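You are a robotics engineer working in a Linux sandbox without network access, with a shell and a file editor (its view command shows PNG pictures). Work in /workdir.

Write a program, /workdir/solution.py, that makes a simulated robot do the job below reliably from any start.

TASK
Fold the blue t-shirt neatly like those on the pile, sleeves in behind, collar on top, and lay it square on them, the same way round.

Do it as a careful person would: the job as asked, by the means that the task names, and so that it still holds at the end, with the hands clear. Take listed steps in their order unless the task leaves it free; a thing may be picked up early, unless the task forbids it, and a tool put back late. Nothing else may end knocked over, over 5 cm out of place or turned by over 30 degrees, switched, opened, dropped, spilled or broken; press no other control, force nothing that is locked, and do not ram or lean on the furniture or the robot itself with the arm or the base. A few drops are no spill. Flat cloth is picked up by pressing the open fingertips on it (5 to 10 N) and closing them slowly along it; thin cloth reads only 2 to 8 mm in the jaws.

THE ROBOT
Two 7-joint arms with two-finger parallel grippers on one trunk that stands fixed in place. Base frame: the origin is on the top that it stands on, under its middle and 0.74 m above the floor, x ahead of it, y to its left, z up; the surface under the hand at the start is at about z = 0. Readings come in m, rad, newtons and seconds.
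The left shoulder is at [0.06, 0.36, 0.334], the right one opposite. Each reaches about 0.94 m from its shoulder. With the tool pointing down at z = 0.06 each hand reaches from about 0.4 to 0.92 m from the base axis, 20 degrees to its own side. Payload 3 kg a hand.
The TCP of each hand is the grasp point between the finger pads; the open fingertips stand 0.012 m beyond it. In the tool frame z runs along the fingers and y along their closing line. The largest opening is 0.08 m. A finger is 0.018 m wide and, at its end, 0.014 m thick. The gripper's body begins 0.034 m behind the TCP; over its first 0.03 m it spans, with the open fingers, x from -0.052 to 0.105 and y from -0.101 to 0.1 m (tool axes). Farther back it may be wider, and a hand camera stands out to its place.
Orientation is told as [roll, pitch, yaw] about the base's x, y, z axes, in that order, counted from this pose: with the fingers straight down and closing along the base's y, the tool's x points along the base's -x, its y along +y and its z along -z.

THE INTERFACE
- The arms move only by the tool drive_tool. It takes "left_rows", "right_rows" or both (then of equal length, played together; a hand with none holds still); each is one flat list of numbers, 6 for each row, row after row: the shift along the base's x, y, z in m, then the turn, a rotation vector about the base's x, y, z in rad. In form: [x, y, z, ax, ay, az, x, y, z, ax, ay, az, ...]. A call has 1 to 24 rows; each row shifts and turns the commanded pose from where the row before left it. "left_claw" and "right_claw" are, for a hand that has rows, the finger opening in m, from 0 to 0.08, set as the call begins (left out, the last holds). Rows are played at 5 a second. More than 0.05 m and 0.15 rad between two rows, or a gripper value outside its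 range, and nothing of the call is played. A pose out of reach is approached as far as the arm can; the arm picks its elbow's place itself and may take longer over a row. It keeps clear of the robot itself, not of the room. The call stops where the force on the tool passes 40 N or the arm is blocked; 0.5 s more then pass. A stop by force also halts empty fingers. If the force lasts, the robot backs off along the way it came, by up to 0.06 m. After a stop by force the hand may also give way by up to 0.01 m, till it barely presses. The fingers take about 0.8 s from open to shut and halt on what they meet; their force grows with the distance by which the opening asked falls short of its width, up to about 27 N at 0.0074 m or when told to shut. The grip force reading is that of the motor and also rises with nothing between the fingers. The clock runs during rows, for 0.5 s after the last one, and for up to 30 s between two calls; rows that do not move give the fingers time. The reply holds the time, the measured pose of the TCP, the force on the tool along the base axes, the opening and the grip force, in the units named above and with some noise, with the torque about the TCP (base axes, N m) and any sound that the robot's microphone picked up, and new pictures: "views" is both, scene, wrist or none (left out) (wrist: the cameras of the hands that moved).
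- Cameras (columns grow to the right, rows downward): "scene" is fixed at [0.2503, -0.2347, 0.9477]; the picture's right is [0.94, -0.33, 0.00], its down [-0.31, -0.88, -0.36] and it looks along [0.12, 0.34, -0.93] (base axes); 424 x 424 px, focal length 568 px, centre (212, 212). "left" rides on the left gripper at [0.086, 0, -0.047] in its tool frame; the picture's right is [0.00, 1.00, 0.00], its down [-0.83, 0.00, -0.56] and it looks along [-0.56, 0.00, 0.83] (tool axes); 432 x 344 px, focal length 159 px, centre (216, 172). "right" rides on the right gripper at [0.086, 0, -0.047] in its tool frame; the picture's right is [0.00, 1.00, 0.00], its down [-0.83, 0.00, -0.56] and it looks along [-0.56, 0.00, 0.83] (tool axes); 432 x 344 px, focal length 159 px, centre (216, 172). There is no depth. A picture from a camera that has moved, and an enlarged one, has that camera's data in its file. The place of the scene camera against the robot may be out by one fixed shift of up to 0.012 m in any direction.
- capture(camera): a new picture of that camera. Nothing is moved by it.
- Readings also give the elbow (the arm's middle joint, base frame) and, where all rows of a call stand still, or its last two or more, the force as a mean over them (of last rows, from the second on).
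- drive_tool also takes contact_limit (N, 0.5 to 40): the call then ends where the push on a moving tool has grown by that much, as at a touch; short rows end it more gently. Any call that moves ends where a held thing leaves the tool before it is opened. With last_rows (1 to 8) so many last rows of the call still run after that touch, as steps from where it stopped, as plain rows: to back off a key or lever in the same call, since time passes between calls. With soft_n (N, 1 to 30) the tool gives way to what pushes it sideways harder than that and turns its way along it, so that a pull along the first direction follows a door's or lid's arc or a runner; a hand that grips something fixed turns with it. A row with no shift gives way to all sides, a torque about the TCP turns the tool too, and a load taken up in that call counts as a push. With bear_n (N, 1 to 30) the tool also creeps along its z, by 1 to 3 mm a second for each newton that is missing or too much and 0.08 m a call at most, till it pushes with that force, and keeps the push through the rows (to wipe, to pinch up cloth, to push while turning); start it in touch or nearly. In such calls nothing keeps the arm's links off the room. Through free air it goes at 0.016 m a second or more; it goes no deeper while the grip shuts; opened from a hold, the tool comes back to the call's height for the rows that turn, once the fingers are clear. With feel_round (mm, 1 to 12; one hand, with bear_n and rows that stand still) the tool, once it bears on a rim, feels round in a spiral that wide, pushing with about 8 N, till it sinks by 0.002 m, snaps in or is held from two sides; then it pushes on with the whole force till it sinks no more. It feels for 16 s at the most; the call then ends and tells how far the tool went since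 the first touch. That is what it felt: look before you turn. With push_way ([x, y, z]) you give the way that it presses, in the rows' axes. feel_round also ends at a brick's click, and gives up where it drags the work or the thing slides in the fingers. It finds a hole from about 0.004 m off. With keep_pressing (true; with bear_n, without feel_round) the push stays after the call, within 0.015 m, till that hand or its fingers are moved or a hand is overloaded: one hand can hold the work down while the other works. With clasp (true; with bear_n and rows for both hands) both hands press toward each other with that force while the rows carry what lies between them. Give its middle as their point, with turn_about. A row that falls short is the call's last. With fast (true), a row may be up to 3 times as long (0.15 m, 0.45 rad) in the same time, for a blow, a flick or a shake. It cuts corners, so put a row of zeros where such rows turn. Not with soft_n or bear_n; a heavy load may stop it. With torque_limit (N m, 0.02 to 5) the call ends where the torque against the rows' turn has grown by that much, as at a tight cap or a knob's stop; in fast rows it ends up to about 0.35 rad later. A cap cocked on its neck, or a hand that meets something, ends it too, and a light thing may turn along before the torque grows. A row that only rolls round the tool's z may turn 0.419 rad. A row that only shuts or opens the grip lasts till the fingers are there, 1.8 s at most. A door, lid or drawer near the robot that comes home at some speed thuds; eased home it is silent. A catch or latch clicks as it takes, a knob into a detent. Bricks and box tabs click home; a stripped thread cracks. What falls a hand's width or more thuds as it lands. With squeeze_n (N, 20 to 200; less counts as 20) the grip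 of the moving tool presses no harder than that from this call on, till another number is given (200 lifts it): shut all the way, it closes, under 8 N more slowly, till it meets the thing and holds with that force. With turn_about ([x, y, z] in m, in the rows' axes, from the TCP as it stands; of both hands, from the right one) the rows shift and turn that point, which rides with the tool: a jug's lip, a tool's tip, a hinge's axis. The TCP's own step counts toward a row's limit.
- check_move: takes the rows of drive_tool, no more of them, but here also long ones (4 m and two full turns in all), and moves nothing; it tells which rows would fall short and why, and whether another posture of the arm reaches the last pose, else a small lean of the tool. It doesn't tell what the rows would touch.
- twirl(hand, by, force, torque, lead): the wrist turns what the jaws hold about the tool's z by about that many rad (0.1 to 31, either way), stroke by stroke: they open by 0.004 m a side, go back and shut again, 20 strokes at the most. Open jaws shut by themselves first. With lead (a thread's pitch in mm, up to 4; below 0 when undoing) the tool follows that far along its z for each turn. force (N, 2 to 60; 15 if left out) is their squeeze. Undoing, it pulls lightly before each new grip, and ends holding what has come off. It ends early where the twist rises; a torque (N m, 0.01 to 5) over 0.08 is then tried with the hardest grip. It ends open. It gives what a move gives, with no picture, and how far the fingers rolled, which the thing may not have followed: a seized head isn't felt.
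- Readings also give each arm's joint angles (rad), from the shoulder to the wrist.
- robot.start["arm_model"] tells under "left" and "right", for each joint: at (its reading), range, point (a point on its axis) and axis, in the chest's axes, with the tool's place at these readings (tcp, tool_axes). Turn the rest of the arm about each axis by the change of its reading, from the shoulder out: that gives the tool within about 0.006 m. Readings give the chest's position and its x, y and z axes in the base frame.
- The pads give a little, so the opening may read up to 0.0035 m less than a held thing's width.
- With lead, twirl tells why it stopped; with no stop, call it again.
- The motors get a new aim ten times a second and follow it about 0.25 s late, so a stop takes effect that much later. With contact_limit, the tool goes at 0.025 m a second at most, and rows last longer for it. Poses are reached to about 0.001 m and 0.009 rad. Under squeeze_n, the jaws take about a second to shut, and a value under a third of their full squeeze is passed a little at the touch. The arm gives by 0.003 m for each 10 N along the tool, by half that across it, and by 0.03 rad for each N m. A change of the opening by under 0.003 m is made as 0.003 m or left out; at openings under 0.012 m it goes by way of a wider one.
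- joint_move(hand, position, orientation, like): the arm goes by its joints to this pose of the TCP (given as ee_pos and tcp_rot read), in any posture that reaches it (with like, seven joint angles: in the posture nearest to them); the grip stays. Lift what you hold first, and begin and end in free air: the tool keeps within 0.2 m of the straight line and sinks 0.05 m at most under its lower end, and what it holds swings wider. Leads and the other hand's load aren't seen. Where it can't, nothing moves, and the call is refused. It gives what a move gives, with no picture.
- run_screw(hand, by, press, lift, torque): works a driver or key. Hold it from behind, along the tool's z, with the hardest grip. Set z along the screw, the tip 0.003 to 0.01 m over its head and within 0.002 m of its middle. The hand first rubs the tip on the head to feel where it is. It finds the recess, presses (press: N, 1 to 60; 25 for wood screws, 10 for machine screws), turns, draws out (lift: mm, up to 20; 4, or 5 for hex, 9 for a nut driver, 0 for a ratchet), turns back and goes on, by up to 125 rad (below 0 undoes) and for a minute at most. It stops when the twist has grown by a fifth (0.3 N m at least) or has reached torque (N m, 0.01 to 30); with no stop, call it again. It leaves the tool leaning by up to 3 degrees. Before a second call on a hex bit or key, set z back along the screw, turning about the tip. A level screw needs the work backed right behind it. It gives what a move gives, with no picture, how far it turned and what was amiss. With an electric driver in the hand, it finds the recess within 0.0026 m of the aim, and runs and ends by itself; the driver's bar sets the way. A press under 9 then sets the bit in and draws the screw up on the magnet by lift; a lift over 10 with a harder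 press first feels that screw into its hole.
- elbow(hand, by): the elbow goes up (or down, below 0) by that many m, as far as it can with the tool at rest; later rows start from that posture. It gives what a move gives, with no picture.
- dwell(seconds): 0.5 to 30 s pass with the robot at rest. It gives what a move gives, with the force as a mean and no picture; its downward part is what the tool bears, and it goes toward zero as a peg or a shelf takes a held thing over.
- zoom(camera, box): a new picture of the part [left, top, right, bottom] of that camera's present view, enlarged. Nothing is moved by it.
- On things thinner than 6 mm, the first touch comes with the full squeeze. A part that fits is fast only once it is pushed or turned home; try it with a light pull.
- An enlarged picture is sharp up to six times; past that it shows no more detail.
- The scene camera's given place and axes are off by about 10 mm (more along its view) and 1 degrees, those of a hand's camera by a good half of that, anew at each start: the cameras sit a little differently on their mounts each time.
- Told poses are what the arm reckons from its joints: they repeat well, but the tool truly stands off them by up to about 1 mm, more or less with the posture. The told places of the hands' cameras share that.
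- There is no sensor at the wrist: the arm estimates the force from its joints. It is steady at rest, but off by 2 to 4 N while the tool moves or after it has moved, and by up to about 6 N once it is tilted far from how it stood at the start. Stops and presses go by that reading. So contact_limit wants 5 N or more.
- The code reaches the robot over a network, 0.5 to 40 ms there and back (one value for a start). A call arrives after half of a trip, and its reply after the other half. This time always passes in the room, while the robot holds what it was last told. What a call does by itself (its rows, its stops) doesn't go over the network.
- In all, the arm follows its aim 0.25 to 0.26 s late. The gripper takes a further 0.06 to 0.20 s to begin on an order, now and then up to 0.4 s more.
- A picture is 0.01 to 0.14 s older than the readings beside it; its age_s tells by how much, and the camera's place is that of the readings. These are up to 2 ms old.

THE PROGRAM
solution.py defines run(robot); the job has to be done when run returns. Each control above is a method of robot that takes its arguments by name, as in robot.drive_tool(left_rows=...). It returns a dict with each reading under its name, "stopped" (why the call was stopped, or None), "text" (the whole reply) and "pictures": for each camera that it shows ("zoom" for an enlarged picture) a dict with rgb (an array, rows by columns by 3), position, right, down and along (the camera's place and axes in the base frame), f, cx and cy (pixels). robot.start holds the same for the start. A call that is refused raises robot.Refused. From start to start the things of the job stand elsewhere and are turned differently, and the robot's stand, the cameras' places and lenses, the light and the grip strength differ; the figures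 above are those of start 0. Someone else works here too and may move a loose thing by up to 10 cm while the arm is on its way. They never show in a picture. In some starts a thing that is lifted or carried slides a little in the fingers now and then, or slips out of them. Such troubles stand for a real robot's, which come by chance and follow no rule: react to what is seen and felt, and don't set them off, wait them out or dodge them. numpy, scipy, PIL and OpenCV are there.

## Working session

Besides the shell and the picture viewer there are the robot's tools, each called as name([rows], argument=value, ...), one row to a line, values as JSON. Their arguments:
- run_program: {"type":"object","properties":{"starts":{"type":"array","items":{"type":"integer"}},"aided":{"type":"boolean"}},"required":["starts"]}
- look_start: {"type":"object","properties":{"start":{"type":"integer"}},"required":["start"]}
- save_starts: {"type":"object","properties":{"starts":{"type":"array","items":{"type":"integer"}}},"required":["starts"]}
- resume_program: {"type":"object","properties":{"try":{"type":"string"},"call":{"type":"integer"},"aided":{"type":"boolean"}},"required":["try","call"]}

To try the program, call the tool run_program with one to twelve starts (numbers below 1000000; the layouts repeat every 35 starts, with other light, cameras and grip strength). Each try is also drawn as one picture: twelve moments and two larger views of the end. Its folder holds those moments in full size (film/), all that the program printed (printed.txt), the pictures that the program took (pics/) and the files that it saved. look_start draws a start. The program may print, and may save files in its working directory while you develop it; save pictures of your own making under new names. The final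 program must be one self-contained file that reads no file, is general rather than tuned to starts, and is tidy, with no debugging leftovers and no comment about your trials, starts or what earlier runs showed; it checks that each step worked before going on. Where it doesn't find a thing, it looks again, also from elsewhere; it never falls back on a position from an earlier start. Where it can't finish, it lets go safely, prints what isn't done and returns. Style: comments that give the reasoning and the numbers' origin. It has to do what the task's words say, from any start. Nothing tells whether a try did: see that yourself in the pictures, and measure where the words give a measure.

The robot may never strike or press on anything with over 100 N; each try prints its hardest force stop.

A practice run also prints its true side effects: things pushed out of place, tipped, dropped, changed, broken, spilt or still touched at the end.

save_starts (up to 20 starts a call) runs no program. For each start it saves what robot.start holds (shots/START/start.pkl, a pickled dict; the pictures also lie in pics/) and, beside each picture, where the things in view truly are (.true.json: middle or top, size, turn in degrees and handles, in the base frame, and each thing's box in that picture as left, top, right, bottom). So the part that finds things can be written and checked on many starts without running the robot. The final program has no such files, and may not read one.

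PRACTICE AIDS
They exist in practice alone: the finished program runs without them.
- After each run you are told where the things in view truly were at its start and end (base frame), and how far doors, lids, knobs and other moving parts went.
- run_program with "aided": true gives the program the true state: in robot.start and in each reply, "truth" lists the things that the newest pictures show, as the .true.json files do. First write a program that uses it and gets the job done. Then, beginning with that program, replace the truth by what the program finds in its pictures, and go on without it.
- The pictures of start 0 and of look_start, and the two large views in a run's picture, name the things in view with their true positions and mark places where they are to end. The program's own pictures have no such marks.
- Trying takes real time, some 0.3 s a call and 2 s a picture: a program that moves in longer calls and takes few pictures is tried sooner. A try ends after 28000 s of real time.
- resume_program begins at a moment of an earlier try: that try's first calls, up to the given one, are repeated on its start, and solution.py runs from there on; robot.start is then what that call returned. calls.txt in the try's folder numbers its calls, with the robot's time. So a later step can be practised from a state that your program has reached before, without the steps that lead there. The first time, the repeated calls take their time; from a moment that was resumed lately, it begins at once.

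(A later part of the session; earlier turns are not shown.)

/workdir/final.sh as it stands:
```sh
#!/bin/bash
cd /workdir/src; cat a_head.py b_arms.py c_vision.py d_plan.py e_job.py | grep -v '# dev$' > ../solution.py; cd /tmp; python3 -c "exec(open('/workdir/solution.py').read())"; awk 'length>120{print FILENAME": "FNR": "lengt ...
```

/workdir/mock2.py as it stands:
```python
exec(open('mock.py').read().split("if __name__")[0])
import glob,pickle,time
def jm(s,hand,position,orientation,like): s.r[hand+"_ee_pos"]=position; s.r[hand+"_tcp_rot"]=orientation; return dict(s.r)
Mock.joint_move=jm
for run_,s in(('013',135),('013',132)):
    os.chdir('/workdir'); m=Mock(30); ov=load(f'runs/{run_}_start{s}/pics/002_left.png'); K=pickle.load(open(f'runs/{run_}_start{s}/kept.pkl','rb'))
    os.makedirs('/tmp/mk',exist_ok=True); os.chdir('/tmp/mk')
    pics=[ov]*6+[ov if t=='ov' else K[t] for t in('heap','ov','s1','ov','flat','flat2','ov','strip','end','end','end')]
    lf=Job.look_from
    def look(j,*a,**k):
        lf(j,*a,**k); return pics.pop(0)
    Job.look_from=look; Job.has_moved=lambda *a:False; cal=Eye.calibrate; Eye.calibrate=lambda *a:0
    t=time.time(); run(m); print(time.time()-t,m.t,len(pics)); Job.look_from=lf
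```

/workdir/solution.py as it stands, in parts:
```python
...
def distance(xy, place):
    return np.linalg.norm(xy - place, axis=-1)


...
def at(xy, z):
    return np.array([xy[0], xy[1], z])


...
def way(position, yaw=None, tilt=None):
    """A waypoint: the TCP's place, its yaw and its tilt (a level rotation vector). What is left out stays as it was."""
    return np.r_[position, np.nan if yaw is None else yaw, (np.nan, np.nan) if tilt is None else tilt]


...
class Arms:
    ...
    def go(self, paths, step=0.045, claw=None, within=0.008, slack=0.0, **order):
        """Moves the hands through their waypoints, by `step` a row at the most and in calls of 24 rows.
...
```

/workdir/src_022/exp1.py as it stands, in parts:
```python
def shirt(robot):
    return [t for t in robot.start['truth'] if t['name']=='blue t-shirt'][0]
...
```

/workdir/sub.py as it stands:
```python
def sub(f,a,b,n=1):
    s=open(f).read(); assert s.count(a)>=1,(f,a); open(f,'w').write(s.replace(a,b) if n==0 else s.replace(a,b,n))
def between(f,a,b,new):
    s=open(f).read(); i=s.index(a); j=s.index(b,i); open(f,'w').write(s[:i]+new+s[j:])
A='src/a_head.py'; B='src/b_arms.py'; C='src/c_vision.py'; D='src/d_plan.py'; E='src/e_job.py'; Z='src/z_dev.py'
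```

run_program(starts=[2212,2218,2219,2236,2233,2207,2217,2222,2224,2232,2209,2226])

```text
start 2212: the program ran to its end; ended at 179 s after 118 calls; force stops 0; side effects: none; picture: runs/028_start2212/film.png
truly, at the start (base frame, m): blue t-shirt middle [0.391, -0.215, 0.035], its own corners (two of the hem, then the upper outer ends) [[0.466, -0.216, 0.002], [0.398, -0.22, 0.001], [0.337, -0.123, 0.001], [0.45, -0.297, 0.001]], the middle of its top edge [0.301, -0.193, 0.002], 21% lying open; folded blue t-shirt middle [0.387, 0.145, 0.037], turned 102.0 degrees; folded blue t-shirt middle [0.374, 0.144, 0.016], turned 100.0 degrees; t-shirt board middle [0.38, 0.147, 0.003], turned 101.0 degrees
truly, at the end (base frame, m): blue t-shirt middle [0.388, 0.146, 0.064], its own corners (two of the hem, then the upper outer ends) [[0.311, 0.13, 0.054], [0.296, 0.151, 0.06], [0.346, 0.132, 0.066], [0.315, 0.186, 0.07]], the middle of its top edge [0.288, 0.119, 0.049], 26% lying open; folded blue t-shirt middle [0.387, 0.145, 0.037], turned 102.0 degrees; folded blue t-shirt middle [0.374, 0.144, 0.016], turned 100.0 degrees; t-shirt board middle [0.38, 0.147, 0.003], turned 101.0 degrees
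The shirt lies folded on the pile.

start 2218: the program ran to its end; ended at 191 s after 120 calls; force stops 0; side effects: none; picture: runs/028_start2218/film.png
truly, at the start (base frame, m): blue t-shirt middle [0.22, -0.005, 0.035], its own corners (two of the hem, then the upper outer ends) [[0.295, 0.002, 0.002], [0.227, -0.009, 0.001], [0.156, 0.081, 0.001], [0.288, -0.08, 0.001]], the middle of its top edge [0.129, 0.007, 0.002], 21% lying open
truly, at the end (base frame, m): blue t-shirt middle [0.318, 0.313, 0.063], its own corners (two of the hem, then the upper outer ends) [[0.277, 0.213, 0.062], [0.243, 0.331, 0.049], [0.27, 0.259, 0.053], [0.25, 0.345, 0.07]], the middle of its top edge [0.219, 0.29, 0.049], 27% lying open; folded blue t-shirt middle [0.316, 0.309, 0.037], turned 107.0 degrees; folded blue t-shirt middle [0.302, 0.309, 0.016], turned 104.0 degrees; t-shirt board middle [0.308, 0.31, 0.003], turned 105.0 degrees
The shirt lies folded on the pile.

start 2219: the program ran to its end; ended at 176 s after 118 calls; force stops 0; side effects: none; picture: runs/028_start2219/film.png
truly, at the start (base frame, m): blue t-shirt middle [0.27, -0.035, 0.035], its own corners (two of the hem, then the upper outer ends) [[0.345, -0.04, 0.002], [0.276, -0.041, 0.001], [0.22, 0.059, 0.001], [0.325, -0.12, 0.001]], the middle of its top edge [0.181, -0.009, 0.002], 21% lying open; folded blue t-shirt middle [0.384, 0.397, 0.037], turned 86.0 degrees; folded blue t-shirt middle [0.374, 0.409, 0.016], turned 84.0 degrees; t-shirt board middle [0.377, 0.401, 0.003], turned 85.0 degrees
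truly, at the end (base frame, m): blue t-shirt middle [0.383, 0.398, 0.063], its own corners (two of the hem, then the upper outer ends) [[0.295, 0.38, 0.063], [0.292, 0.448, 0.056], [0.324, 0.385, 0.061], [0.338, 0.448, 0.069]], the middle of its top edge [0.282, 0.402, 0.049], 27% lying open; folded blue t-shirt middle [0.384, 0.397, 0.037], turned 86.0 degrees; folded blue t-shirt middle [0.374, 0.409, 0.016], turned 84.0 degrees; t-shirt board middle [0.377, 0.401, 0.003], turned 85.0 degrees
The shirt lies folded on the pile.

start 2236: the program ran to its end; ended at 237 s after 145 calls; force stops 0; side effects: none; picture: runs/028_start2236/film.png
truly, at the start (base frame, m): blue t-shirt middle [0.272, 0.097, 0.035], its own corners (two of the hem, then the upper outer ends) [[0.347, 0.11, 0.002], [0.28, 0.093, 0.001], [0.202, 0.177, 0.001], [0.346, 0.028, 0.001]], the middle of its top edge [0.18, 0.101, 0.002], 21% lying open; folded blue t-shirt middle [0.349, 0.367, 0.037], turned 103.0 degrees; t-shirt board middle [0.341, 0.369, 0.003], turned 102.0 degrees
truly, at the end (base frame, m): blue t-shirt middle [0.359, 0.365, 0.063], its own corners (two of the hem, then the upper outer ends) [[0.271, 0.303, 0.065], [0.271, 0.349, 0.064], [0.328, 0.327, 0.064], [0.302, 0.405, 0.067]], the middle of its top edge [0.259, 0.329, 0.059], 26% lying open; folded blue t-shirt middle [0.349, 0.367, 0.037], turned 103.0 degrees; folded blue t-shirt middle [0.335, 0.366, 0.016], turned 101.0 degrees; t-shirt board middle [0.341, 0.369, 0.003], turned 102.0 degrees
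spread: a hand fell short by 0.047 m; looking again
spread: a hand fell short by 0.044 m; looking again
The shirt lies folded on the pile.

start 2233: the program ran to its end; ended at 181 s after 118 calls; force stops 0; side effects: none; picture: runs/028_start2233/film.png
truly, at the start (base frame, m): blue t-shirt middle [0.344, 0.121, 0.035], its own corners (two of the hem, then the upper outer ends) [[0.419, 0.126, 0.002], [0.351, 0.116, 0.001], [0.282, 0.208, 0.001], [0.41, 0.044, 0.001]], the middle of its top edge [0.253, 0.135, 0.002], 21% lying open; folded blue t-shirt middle [0.376, 0.408, 0.037], turned 65.0 degrees; t-shirt board middle [0.371, 0.414, 0.003], turned 64.0 degrees
truly, at the end (base frame, m): blue t-shirt middle [0.382, 0.41, 0.063], its own corners (two of the hem, then the upper outer ends) [[0.304, 0.437, 0.057], [0.302, 0.457, 0.071], [0.331, 0.395, 0.066], [0.372, 0.483, 0.061]], the middle of its top edge [0.291, 0.462, 0.064], 25% lying open; folded blue t-shirt middle [0.376, 0.408, 0.037], turned 65.0 degrees; t-shirt board middle [0.371, 0.414, 0.003], turned 64.0 degrees
The shirt lies folded on the pile.

start 2207: the program ran to its end; ended at 182 s after 118 calls; force stops 0; side effects: none; picture: runs/028_start2207/film.png
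truly, at the start (base frame, m): blue t-shirt middle [0.253, 0.055, 0.035], its own corners (two of the hem, then the upper outer ends) [[0.287, -0.012, 0.002], [0.251, 0.047, 0.001], [0.309, 0.146, 0.001], [0.208, -0.035, 0.001]], the middle of its top edge [0.23, 0.145, 0.002], 21% lying open; folded blue t-shirt middle [0.549, 0.193, 0.037], turned 42.0 degrees; folded blue t-shirt middle [0.549, 0.208, 0.016], turned 40.0 degrees; t-shirt board middle [0.547, 0.2, 0.003], turned 41.0 degrees
truly, at the end (base frame, m): blue t-shirt middle [0.555, 0.186, 0.064], its own corners (two of the hem, then the upper outer ends) [[0.496, 0.246, 0.062], [0.506, 0.268, 0.068], [0.505, 0.189, 0.065], [0.566, 0.243, 0.068]], the middle of its top edge [0.491, 0.267, 0.059], 23% lying open; folded blue t-shirt middle [0.549, 0.193, 0.037], turned 42.0 degrees; folded blue t-shirt middle [0.549, 0.208, 0.016], turned 40.0 degrees; t-shirt board middle [0.547, 0.2, 0.003], turned 41.0 degrees
The shirt lies folded on the pile.

start 2217: the program ran to its end; ended at 181 s after 118 calls; force stops 0; side effects: none; picture: runs/028_start2217/film.png
truly, at the start (base frame, m): blue t-shirt middle [0.281, 0.046, 0.035], its own corners (two of the hem, then the upper outer ends) [[0.348, 0.01, 0.002], [0.285, 0.038, 0.001], [0.275, 0.153, 0.001], [0.296, -0.054, 0.001]], the middle of its top edge [0.211, 0.106, 0.002], 21% lying open; folded blue t-shirt middle [0.596, 0.249, 0.037], turned 59.0 degrees; folded blue t-shirt middle [0.586, 0.258, 0.016], turned 56.0 degrees; t-shirt board middle [0.592, 0.256, 0.003], turned 58.0 degrees
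truly, at the end (base frame, m): blue t-shirt middle [0.603, 0.25, 0.066], its own corners (two of the hem, then the upper outer ends) [[0.521, 0.268, 0.063], [0.538, 0.306, 0.058], [0.529, 0.261, 0.07], [0.599, 0.319, 0.073]], the middle of its top edge [0.519, 0.312, 0.056], 25% lying open; folded blue t-shirt middle [0.596, 0.249, 0.037], turned 59.0 degrees; folded blue t-shirt middle [0.586, 0.258, 0.016], turned 56.0 degrees; t-shirt board middle [0.592, 0.256, 0.003], turned 58.0 degrees
The shirt lies folded on the pile.

start 2222: the program ran to its end; ended at 185 s after 118 calls; force stops 0; side effects: none; picture: runs/028_start2222/film.png
truly, at the start (base frame, m): blue t-shirt middle [0.255, 0.08, 0.035], its own corners (two of the hem, then the upper outer ends) [[0.325, 0.051, 0.002], [0.26, 0.072, 0.001], [0.239, 0.185, 0.001], [0.28, -0.018, 0.001]], the middle of its top edge [0.18, 0.133, 0.002], 21% lying open; folded blue t-shirt middle [0.502, 0.227, 0.037], turned 42.0 degrees; folded blue t-shirt middle [0.503, 0.242, 0.016], turned 40.0 degrees; t-shirt board middle [0.5, 0.234, 0.003], turned 41.0 degrees
truly, at the end (base frame, m): blue t-shirt middle [0.508, 0.222, 0.063], its own corners (two of the hem, then the upper outer ends) [[0.431, 0.269, 0.061], [0.472, 0.303, 0.069], [0.446, 0.253, 0.062], [0.515, 0.295, 0.072]], the middle of its top edge [0.442, 0.294, 0.053], 26% lying open; folded blue t-shirt middle [0.502, 0.227, 0.037], turned 42.0 degrees; folded blue t-shirt middle [0.503, 0.242, 0.016], turned 40.0 degrees; t-shirt board middle [0.5, 0.234, 0.003], turned 41.0 degrees
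The shirt lies folded on the pile.

start 2224: the program ran to its end; ended at 182 s after 118 calls; force stops 0; side effects: none; picture: runs/028_start2224/film.png
truly, at the start (base frame, m): blue t-shirt middle [0.333, 0.074, 0.035], its own corners (two of the hem, then the upper outer ends) [[0.401, 0.042, 0.002], [0.337, 0.066, 0.001], [0.321, 0.18, 0.001], [0.354, -0.025, 0.001]], the middle of its top edge [0.26, 0.13, 0.002], 21% lying open; folded blue t-shirt middle [0.583, 0.197, 0.037], turned 57.0 degrees; folded blue t-shirt middle [0.572, 0.206, 0.016], turned 54.0 degrees; t-shirt board middle [0.579, 0.204, 0.003], turned 56.0 degrees
truly, at the end (base frame, m): blue t-shirt middle [0.593, 0.196, 0.065], its own corners (two of the hem, then the upper outer ends) [[0.521, 0.231, 0.065], [0.534, 0.254, 0.059], [0.545, 0.199, 0.065], [0.597, 0.268, 0.063]], the middle of its top edge [0.508, 0.254, 0.053], 24% lying open; folded blue t-shirt middle [0.583, 0.197, 0.037], turned 57.0 degrees; folded blue t-shirt middle [0.572, 0.206, 0.016], turned 54.0 degrees; t-shirt board middle [0.579, 0.204, 0.003], turned 56.0 degrees
The shirt lies folded on the pile.

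start 2232: the program ran to its end; ended at 184 s after 118 calls; force stops 0; side effects: none; picture: runs/028_start2232/film.png
truly, at the start (base frame, m): blue t-shirt middle [0.258, 0.054, 0.035], its own corners (two of the hem, then the upper outer ends) [[0.288, -0.016, 0.002], [0.256, 0.046, 0.001], [0.32, 0.141, 0.001], [0.207, -0.034, 0.001]], the middle of its top edge [0.241, 0.144, 0.002], 21% lying open; folded blue t-shirt middle [0.54, 0.186, 0.037], turned 49.0 degrees; folded blue t-shirt middle [0.534, 0.199, 0.016], turned 46.0 degrees; t-shirt board middle [0.537, 0.193, 0.003], turned 47.0 degrees
truly, at the end (base frame, m): blue t-shirt middle [0.543, 0.179, 0.063], its own corners (two of the hem, then the upper outer ends) [[0.46, 0.216, 0.059], [0.505, 0.269, 0.055], [0.512, 0.207, 0.07], [0.522, 0.254, 0.071]], the middle of its top edge [0.463, 0.244, 0.049], 26% lying open; folded blue t-shirt middle [0.54, 0.186, 0.037], turned 49.0 degrees; folded blue t-shirt middle [0.534, 0.199, 0.016], turned 46.0 degrees; t-shirt board middle [0.537, 0.193, 0.003], turned 47.0 degrees
The shirt lies folded on the pile.

start 2209: the program ran to its end; ended at 185 s after 123 calls; force stops 0; side effects: none; picture: runs/028_start2209/film.png
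truly, at the start (base frame, m): blue t-shirt middle [0.381, 0.13, 0.035], its own corners (two of the hem, then the upper outer ends) [[0.455, 0.147, 0.002], [0.39, 0.127, 0.001], [0.307, 0.207, 0.001], [0.458, 0.065, 0.001]], the middle of its top edge [0.289, 0.13, 0.002], 21% lying open; folded blue t-shirt middle [0.438, 0.498, 0.037], turned 87.0 degrees; folded blue t-shirt middle [0.428, 0.51, 0.016], turned 84.0 degrees; t-shirt board middle [0.432, 0.502, 0.003], turned 85.0 degrees
truly, at the end (base frame, m): blue t-shirt middle [0.435, 0.498, 0.064], its own corners (two of the hem, then the upper outer ends) [[0.365, 0.476, 0.053], [0.346, 0.515, 0.054], [0.387, 0.467, 0.063], [0.371, 0.554, 0.066]], the middle of its top edge [0.324, 0.503, 0.046], 25% lying open; folded blue t-shirt middle [0.438, 0.498, 0.037], turned 87.0 degrees; folded blue t-shirt middle [0.428, 0.51, 0.016], turned 84.0 degrees; t-shirt board middle [0.432, 0.502, 0.003], turned 85.0 degrees
The shirt lies folded on the pile.

start 2226: the program ran to its end; ended at 190 s after 118 calls; force stops 0; side effects: none; picture: runs/028_start2226/film.png
truly, at the start (base frame, m): blue t-shirt middle [0.384, 0.085, 0.035], its own corners (two of the hem, then the upper outer ends) [[0.459, 0.09, 0.002], [0.392, 0.081, 0.001], [0.322, 0.172, 0.001], [0.45, 0.008, 0.001]], the middle of its top edge [0.293, 0.099, 0.002], 21% lying open; folded blue t-shirt middle [0.392, 0.43, 0.037], turned 115.0 degrees; folded blue t-shirt middle [0.38, 0.435, 0.016], turned 112.0 degrees; t-shirt board middle [0.385, 0.431, 0.003], turned 114.0 degrees
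truly, at the end (base frame, m): blue t-shirt middle [0.4, 0.437, 0.064], its own corners (two of the hem, then the upper outer ends) [[0.341, 0.392, 0.07], [0.31, 0.428, 0.064], [0.383, 0.4, 0.065], [0.321, 0.465, 0.07]], the middle of its top edge [0.298, 0.402, 0.056], 26% lying open; folded blue t-shirt middle [0.392, 0.431, 0.037], turned 115.0 degrees; folded blue t-shirt middle [0.38, 0.435, 0.016], turned 112.0 degrees; t-shirt board middle [0.385, 0.431, 0.003], turned 114.0 degrees
The shirt lies folded on the pile.
```

```bash
cd /workdir; python3 fv.py 028 end all 360
```

```text
start lay nz|    L    W | left right fold coll | out | print a b ang
 2207  2  14|  228  177 |   88  -87  116 -109 |   2 | 8 7 -1 | The shirt lies folded on the pile.
 2209  4  14|  230  181 |   89  -90  111 -117 |   3 | -3 0 2 | The shirt lies folded on the pile.
 2212  7  14|  223  185 |   93  -90  114 -106 |   0 | 11 -6 -1 | The shirt lies folded on the pile.
 2217 12  14|  217  186 |   98  -86  115 -100 |   4 | 20 5 0 | The shirt lies folded on the pile.
 2218 13  14|  227  196 |  101  -93  113 -112 |   6 | 3 10 0 | The shirt lies folded on the pile.
 2219 14  14|  222  198 |  105  -90  111 -110 |  11 | 8 -2 -3 | The shirt lies folded on the pile.
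 2222 17  14|  224  198 |  102  -93  119 -103 |   8 | 20 -2 0 | The shirt lies folded on the pile.
 2224 19  14|  231  181 |   92  -88  120 -109 |   6 | 11 8 0 | The shirt lies folded on the pile.
 2226 21  14|  232  181 |   95  -84  121 -109 |   7 | 12 3 -6 | The shirt lies folded on the pile.
 2232 27  14|  230  194 |   90 -102  117 -110 |   7 | 9 2 0 | The shirt lies folded on the pile.
 2233 28  14|  219  186 |   96  -88  115 -102 |   2 | 20 2 -2 | The shirt lies folded on the pile.
 2236 31  18|  226  194 |   90 -102  117 -107 |   8 | 13 -6 1 | spread: a hand fell short by 0.047 m; looking again / spread: a hand fell short by 0.044 m; looking again / Th
```

View /tmp/a.png

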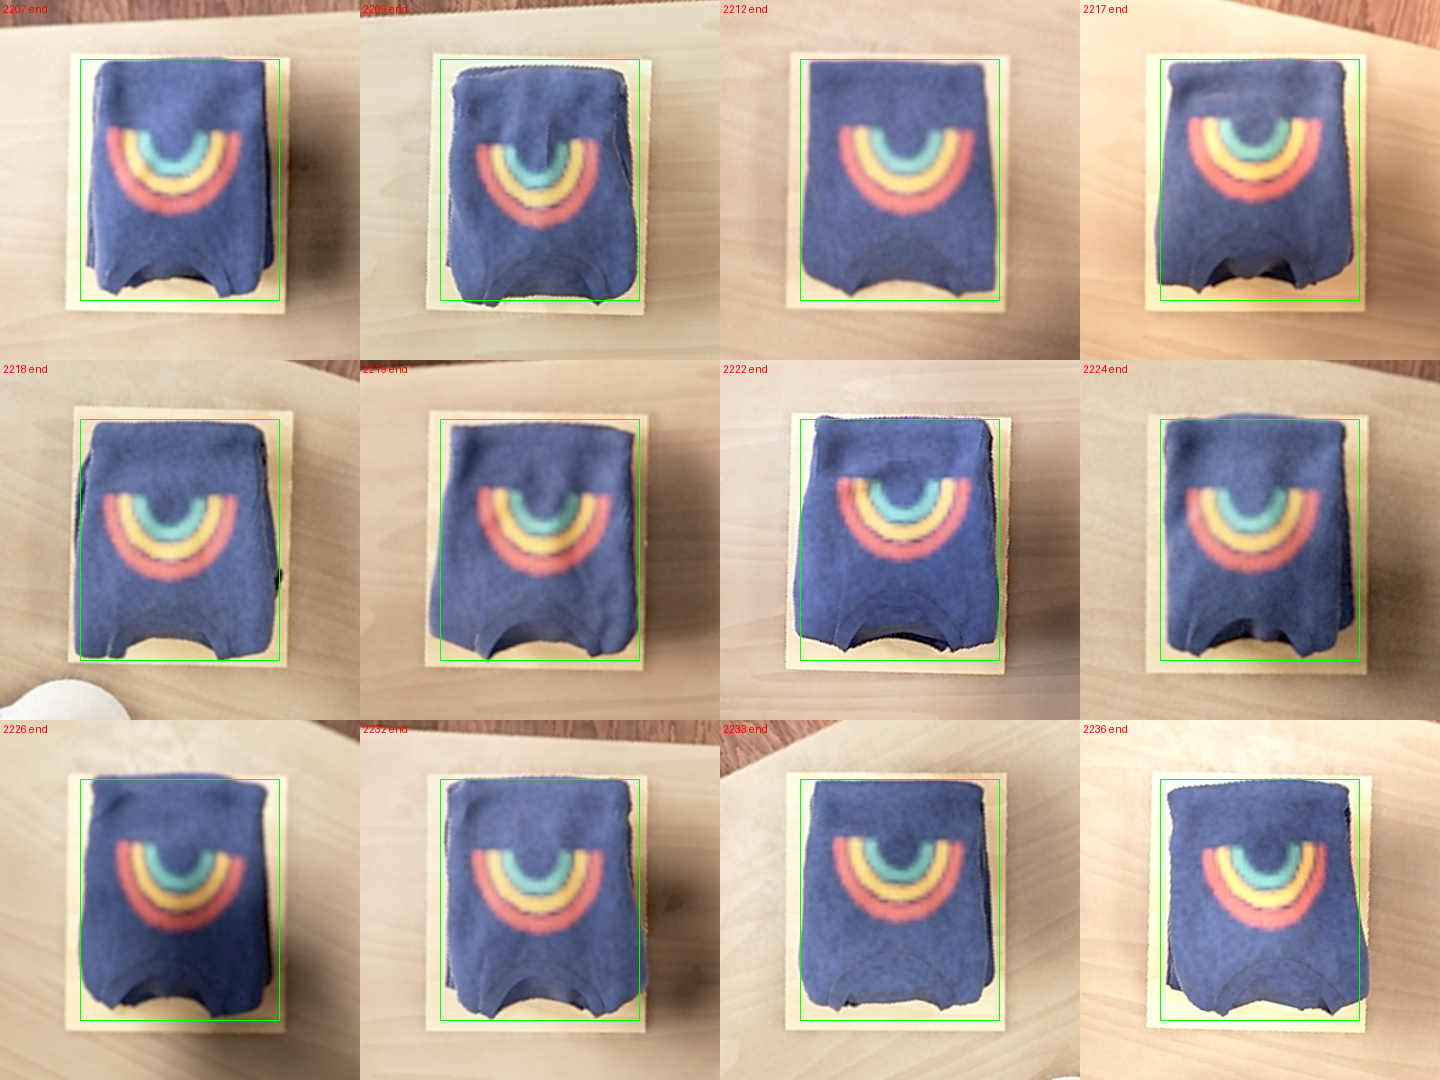

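```bash
cd /workdir; sed -n 20,62p runs/028_start2236/calls.txt | tr '\n' ';'; ls runs/028_start2236/pics | grep png | tr '\n' ' '; ls -d runs/*start* | while read d; do s=${d##*start}; if [ $((s%35)) = 31 ]; then echo $d; grep -c TEXT $d/log.txt 2>/dev/null; fi; done; python3 fv.py 028 all 2236 300 5
```

```text
20 22.1 s zoom;21 25.7 s joint_move;22 26.4 s drive_tool;23 26.4 s zoom;24 30.2 s drive_tool;25 30.9 s drive_tool;26 32.0 s drive_tool;27 32.9 s drive_tool;28 34.6 s drive_tool;29 39.8 s joint_move;30 41.0 s drive_tool;31 43.1 s joint_move;32 44.3 s drive_tool;33 44.3 s zoom;34 46.6 s joint_move;35 47.3 s drive_tool;36 47.4 s zoom;37 51.3 s drive_tool;38 52.0 s drive_tool;39 52.7 s drive_tool;40 53.6 s drive_tool;41 55.1 s drive_tool;42 60.4 s joint_move;43 61.6 s drive_tool;44 64.4 s joint_move;45 65.6 s drive_tool;46 65.6 s zoom;47 68.7 s joint_move;48 69.4 s drive_tool;49 69.4 s zoom;50 74.1 s drive_tool;51 75.4 s drive_tool;52 75.4 s capture;53 75.5 s capture;54 80.2 s drive_tool;55 81.7 s drive_tool;56 85.8 s drive_tool;57 88.3 s drive_tool;58 91.6 s drive_tool;59 94.7 s drive_tool;60 95.8 s drive_tool;61 96.5 s drive_tool;62 97.8 s drive_tool;000_left.png 000_right.png 000_scene.png 006_left.png 009_zoom.png 013_zoom.png 016_zoom.png 020_zoom.png 023_zoom.png 027_zoom.png 039_zoom.png 043_zoom.png 056_zoom.png 059_zoom.png 063_left.png 064_right.png 083_zoom.png 087_zoom.png 089_left.png 090_right.png 108_zoom.png 112_zoom.png 116_right.png 124_zoom.png 126_left.png 144_zoom.png 147_zoom.png 149_left.png 150_right.png 171_zoom.png runs/007_start31
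0
runs/008_start66
0
runs/016_start206
2
runs/019_start1501
1
runs/028_start2236
start lay nz|    L    W | left right fold coll | out | print a b ang
 2236 31  18|  226  194 |   90 -102  117 -107 |   8 | 13 -6 1 | spread: a hand fell short by 0.047 m; looking again / spread: a hand fell short by 0.044 m; looking again / Th
```

View /tmp/a.png

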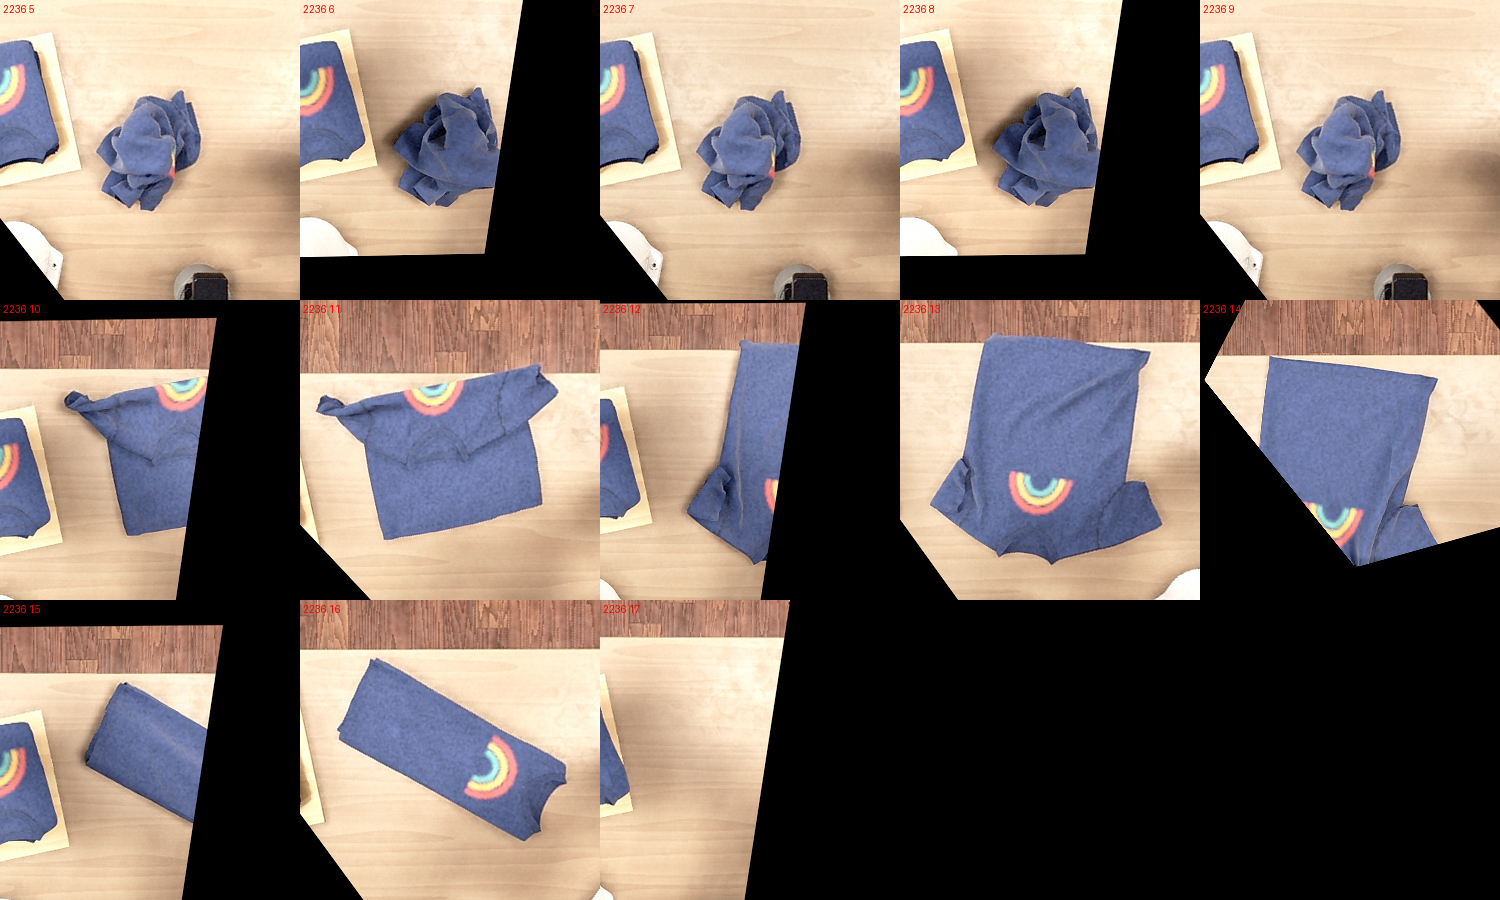

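```bash
cd /workdir; for d in runs/016_start206 runs/019_start1501; do grep -A9 "STAGE spread" $d/log.txt | cut -c1-290; echo; done; cat runs/028_start2236/pics/063_left.json | cut -c1-200; echo; grep -l "would meet" runs/0{17,18,19,20,21}_*/log.txt | while read f; do echo $f $(awk '/STAGE/{s=$2} /TEXT/{print s}' $f | sort | uniq -c | tr '\n' ' '); done
```

```text
STAGE spread
[   46  29.7]  | l [0.156 0.208 0.287] y10 F[ 0.8 -0.8  0.7] o48.0 | r [0.393 0.02  0.25 ] y142 F[-0.3 -0.5 -1.4] o48.0 # [ 0.7 -0.7  0.3  2.8  0.1  1.7  1. ] s-0.07 # [ 2.5 -1.  -1.5  2.2 -1.   1.3 -1. ] s-0.26
   TEXT ['left hand : row 8 (row 8: the arm would meet the other arm; short by 0.044 m and 0.07 rad)']
[   56  31.4]  | l [0.197 0.177 0.07 ] y10 F[ 0.1 -0.2  0.3] o48.0 | r [0.371 0.037 0.07 ] y142 F[-0.6 -0.2 -3.2] o48.0 # [ 0.6  0.1  0.4  2.9 -0.   0.8  1.1] s0.01 # [ 2.6 -1.3 -1.9  2.2 -1.1  0.9 -1.1] s-0.30
[  125  36.2]  | l [0.197 0.177 0.017] y10 F[-1.7  1.1  6.1] o48.0 | r [0.371 0.039 0.016] y142 F[ 0.8 -0.2  1.7] o48.0 # [ 2.   0.4 -0.6  2.9  1.9  0.2 -0.3] s-0.13 # [ 2.8 -1.2 -2.   2.2 -1.5  1.  -0.7] s-0.26
[  151  37.5]  | l [0.198 0.176 0.017] y10 F[-0.3 -0.3  7.1] o3.4 | r [0.371 0.039 0.016] y142 F[ 1.3 -1.1  2.6] o3.4 # [ 2.   0.4 -0.6  2.9  1.9  0.2 -0.3] s-0.13 # [ 2.8 -1.2 -2.   2.2 -1.5  1.  -0.7] s-0.26
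[  215  41.0]  | l [0.202 0.145 0.217] y10 F[ 1.   0.8 -1.8] o3.1 | r [ 0.394 -0.009  0.219] y142 F[-1.7 -2.2 -3.1] o3.4 # [ 1.8 -0.7 -0.8  2.8 -0.5  1.3  1.6] s0.16 # [ 2.4 -1.2 -1.5  2.3 -1.   1.2 -1.1] s-0.29
[  249  42.7]  | l [0.247 0.118 0.43 ] y-85 F[-2.3  1.  -0.3] o3.1 | r [ 0.273 -0.181  0.43 ] y95 F[-0.1 -0.7 -1.6] o3.4 # [ 2.1 -1.2 -0.7  2.5 -0.7  1.8  0.2] s0.28 # [ 1.7 -1.1 -0.6  2.5 -0.5  1.8 -0.3] s-0.24
[  300  46.0]  | l [0.241 0.187 0.43 ] y-85 F[-0.6 -1.1 -1.9] o3.1 | r [ 0.28 -0.25  0.43] y95 F[-0.6  1.2 -2.2] o3.4 # [ 2.  -1.3 -0.7  2.4 -0.5  2.   0.2] s0.29 # [ 1.7 -1.2 -0.7  2.4 -0.4  2.  -0.4] s-0.27
[  351  49.1]  | l [0.504 0.21  0.03 ] y-85 F[-1.4 -0.6  1.6] o3.1 | r [ 0.543 -0.227  0.03 ] y95 F[-0.8  1.3 -2.1] o3.4 # [ 2.  -1.4 -1.9  2.3 -1.6  1.3 -0.3] s0.30 # [ 2.1 -1.3 -1.9  2.2 -1.5  1.1 -0.5] s-0.28

STAGE spread
[   75  29.2]  | l [0.159 0.209 0.281] y10 F[ 0.3  0.  -2.2] o48.1 | r [0.391 0.021 0.25 ] y141 F[-0.2  0.7  0.1] o48.1 # [ 0.7 -0.7  0.3  2.8  0.1  1.7  1. ] s-0.07 # [ 2.4 -1.  -1.5  2.3 -1.   1.2 -1. ] s-0.27
   TEXT ['left hand : row 8 (row 8: the arm would meet the other arm; short by 0.037 m and 0.052 rad)']
[   97  30.6]  | l [0.197 0.178 0.071] y10 F[-0.2  0.7 -1.4] o48.1 | r [0.369 0.041 0.07 ] y142 F[-0.9  0.5  1. ] o48.1 # [ 0.6  0.1  0.4  2.9 -0.   0.8  1.1] s0.01 # [ 2.5 -1.3 -1.9  2.3 -1.3  0.8 -1. ] s-0.31
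[  251  35.4]  | l [0.197 0.178 0.016] y10 F[-2.1  2.7  7.8] o47.7 | r [0.369 0.04  0.015] y141 F[0.7 1.4 3.4] o48.1 # [ 2.   0.4 -0.6  2.9  1.9  0.2 -0.4] s-0.14 # [ 2.8 -1.2 -2.   2.2 -1.5  1.  -0.7] s-0.26
[  326  37.1]  | l [0.197 0.177 0.016] y10 F[ 0.2 -0.4 10.8] o3.3 | r [0.368 0.04  0.015] y141 F[0.2 1.4 3.3] o4.4 # [ 2.   0.4 -0.6  2.9  1.9  0.2 -0.3] s-0.14 # [ 2.8 -1.2 -2.   2.2 -1.5  1.  -0.7] s-0.26
[  472  40.5]  | l [0.203 0.145 0.217] y10 F[ 0.8 -1.1 -1.7] o3.0 | r [ 0.392 -0.008  0.22 ] y141 F[ 0.   1.5 -2.4] o4.4 # [ 1.8 -0.7 -0.8  2.8 -0.5  1.3  1.6] s0.17 # [ 2.3 -1.2 -1.5  2.4 -1.   1.1 -1. ] s-0.30
[  532  42.4]  | l [0.246 0.117 0.43 ] y-85 F[ 1.   0.1 -0.8] o2.6 | r [ 0.274 -0.181  0.43 ] y95 F[ 1.3  2.  -0.6] o4.4 # [ 2.1 -1.2 -0.7  2.5 -0.7  1.8  0.2] s0.28 # [ 1.7 -1.1 -0.6  2.5 -0.5  1.8 -0.3] s-0.24
[  621  45.7]  | l [0.239 0.188 0.43 ] y-85 F[ 0.9 -4.5 -2.8] o2.6 | r [ 0.28  -0.251  0.43 ] y95 F[-0.8  7.3 -1.5] o4.1 # [ 2.  -1.3 -0.7  2.4 -0.5  2.   0.2] s0.29 # [ 1.7 -1.2 -0.7  2.4 -0.4  2.  -0.4] s-0.27
[  754  48.8]  | l [0.505 0.211 0.029] y-85 F[-0.3 -3.7 -0.6] o2.6 | r [ 0.542 -0.227  0.03 ] y95 F[-0.9  3.1 -0.5] o4.1 # [ 2.  -1.4 -1.9  2.3 -1.6  1.3 -0.3] s0.30 # [ 2.1 -1.3 -1.9  2.2 -1.5  1.1 -0.5] s-0.28

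{"position": [0.1312, 0.135, 0.1309], "right": [-0.0917, 0.8678, 0.4885], "down": [0.962, -0.0494, 0.2684], "along": [0.2571, 0.4946, -0.8302], "f": 158.8, "cx": 216.0, "cy": 172.0, "age_s": 0.112}

runs/018_start1333/log.txt 2 spread
runs/019_start1483/log.txt 3 stack
runs/019_start1493/log.txt 1 spread
runs/019_start1501/log.txt 1 spread
runs/021_start1693/log.txt
runs/021_start1722/log.txt 1 stack
runs/021_start1728/log.txt
```

```bash
cd /workdir; cat > e_tmp.py <<'EOF'
from sub import *
between(E,'''        arms.go({h: [way(at(places[h] + aside * out[h], 0.3)''','''        if distance(shirt.middle, self.doubted)''','''        approach = {h: [way(at(places[h] + aside * out[h], 0.3), yaws[h], tilts[h]),
                        way(at(places[h], over)), way(at(places[h], 0.07))] for h in places}
        arms.go(approach, step=0.09, claw=opening, slack=0.07)
''')
EOF
python3 e_tmp.py; ./final.sh; python3 mock2.py | grep -v "^\["; cp solution.py final_029.py
```

```text
The shirt lies folded on the pile.
4.331058740615845 87.20000000000007 2
Not done: it sticks out over the pile by 0.033 m; it lies off the pile's middle; it lies askew
4.2148120403289795 87.00000000000006 2
```

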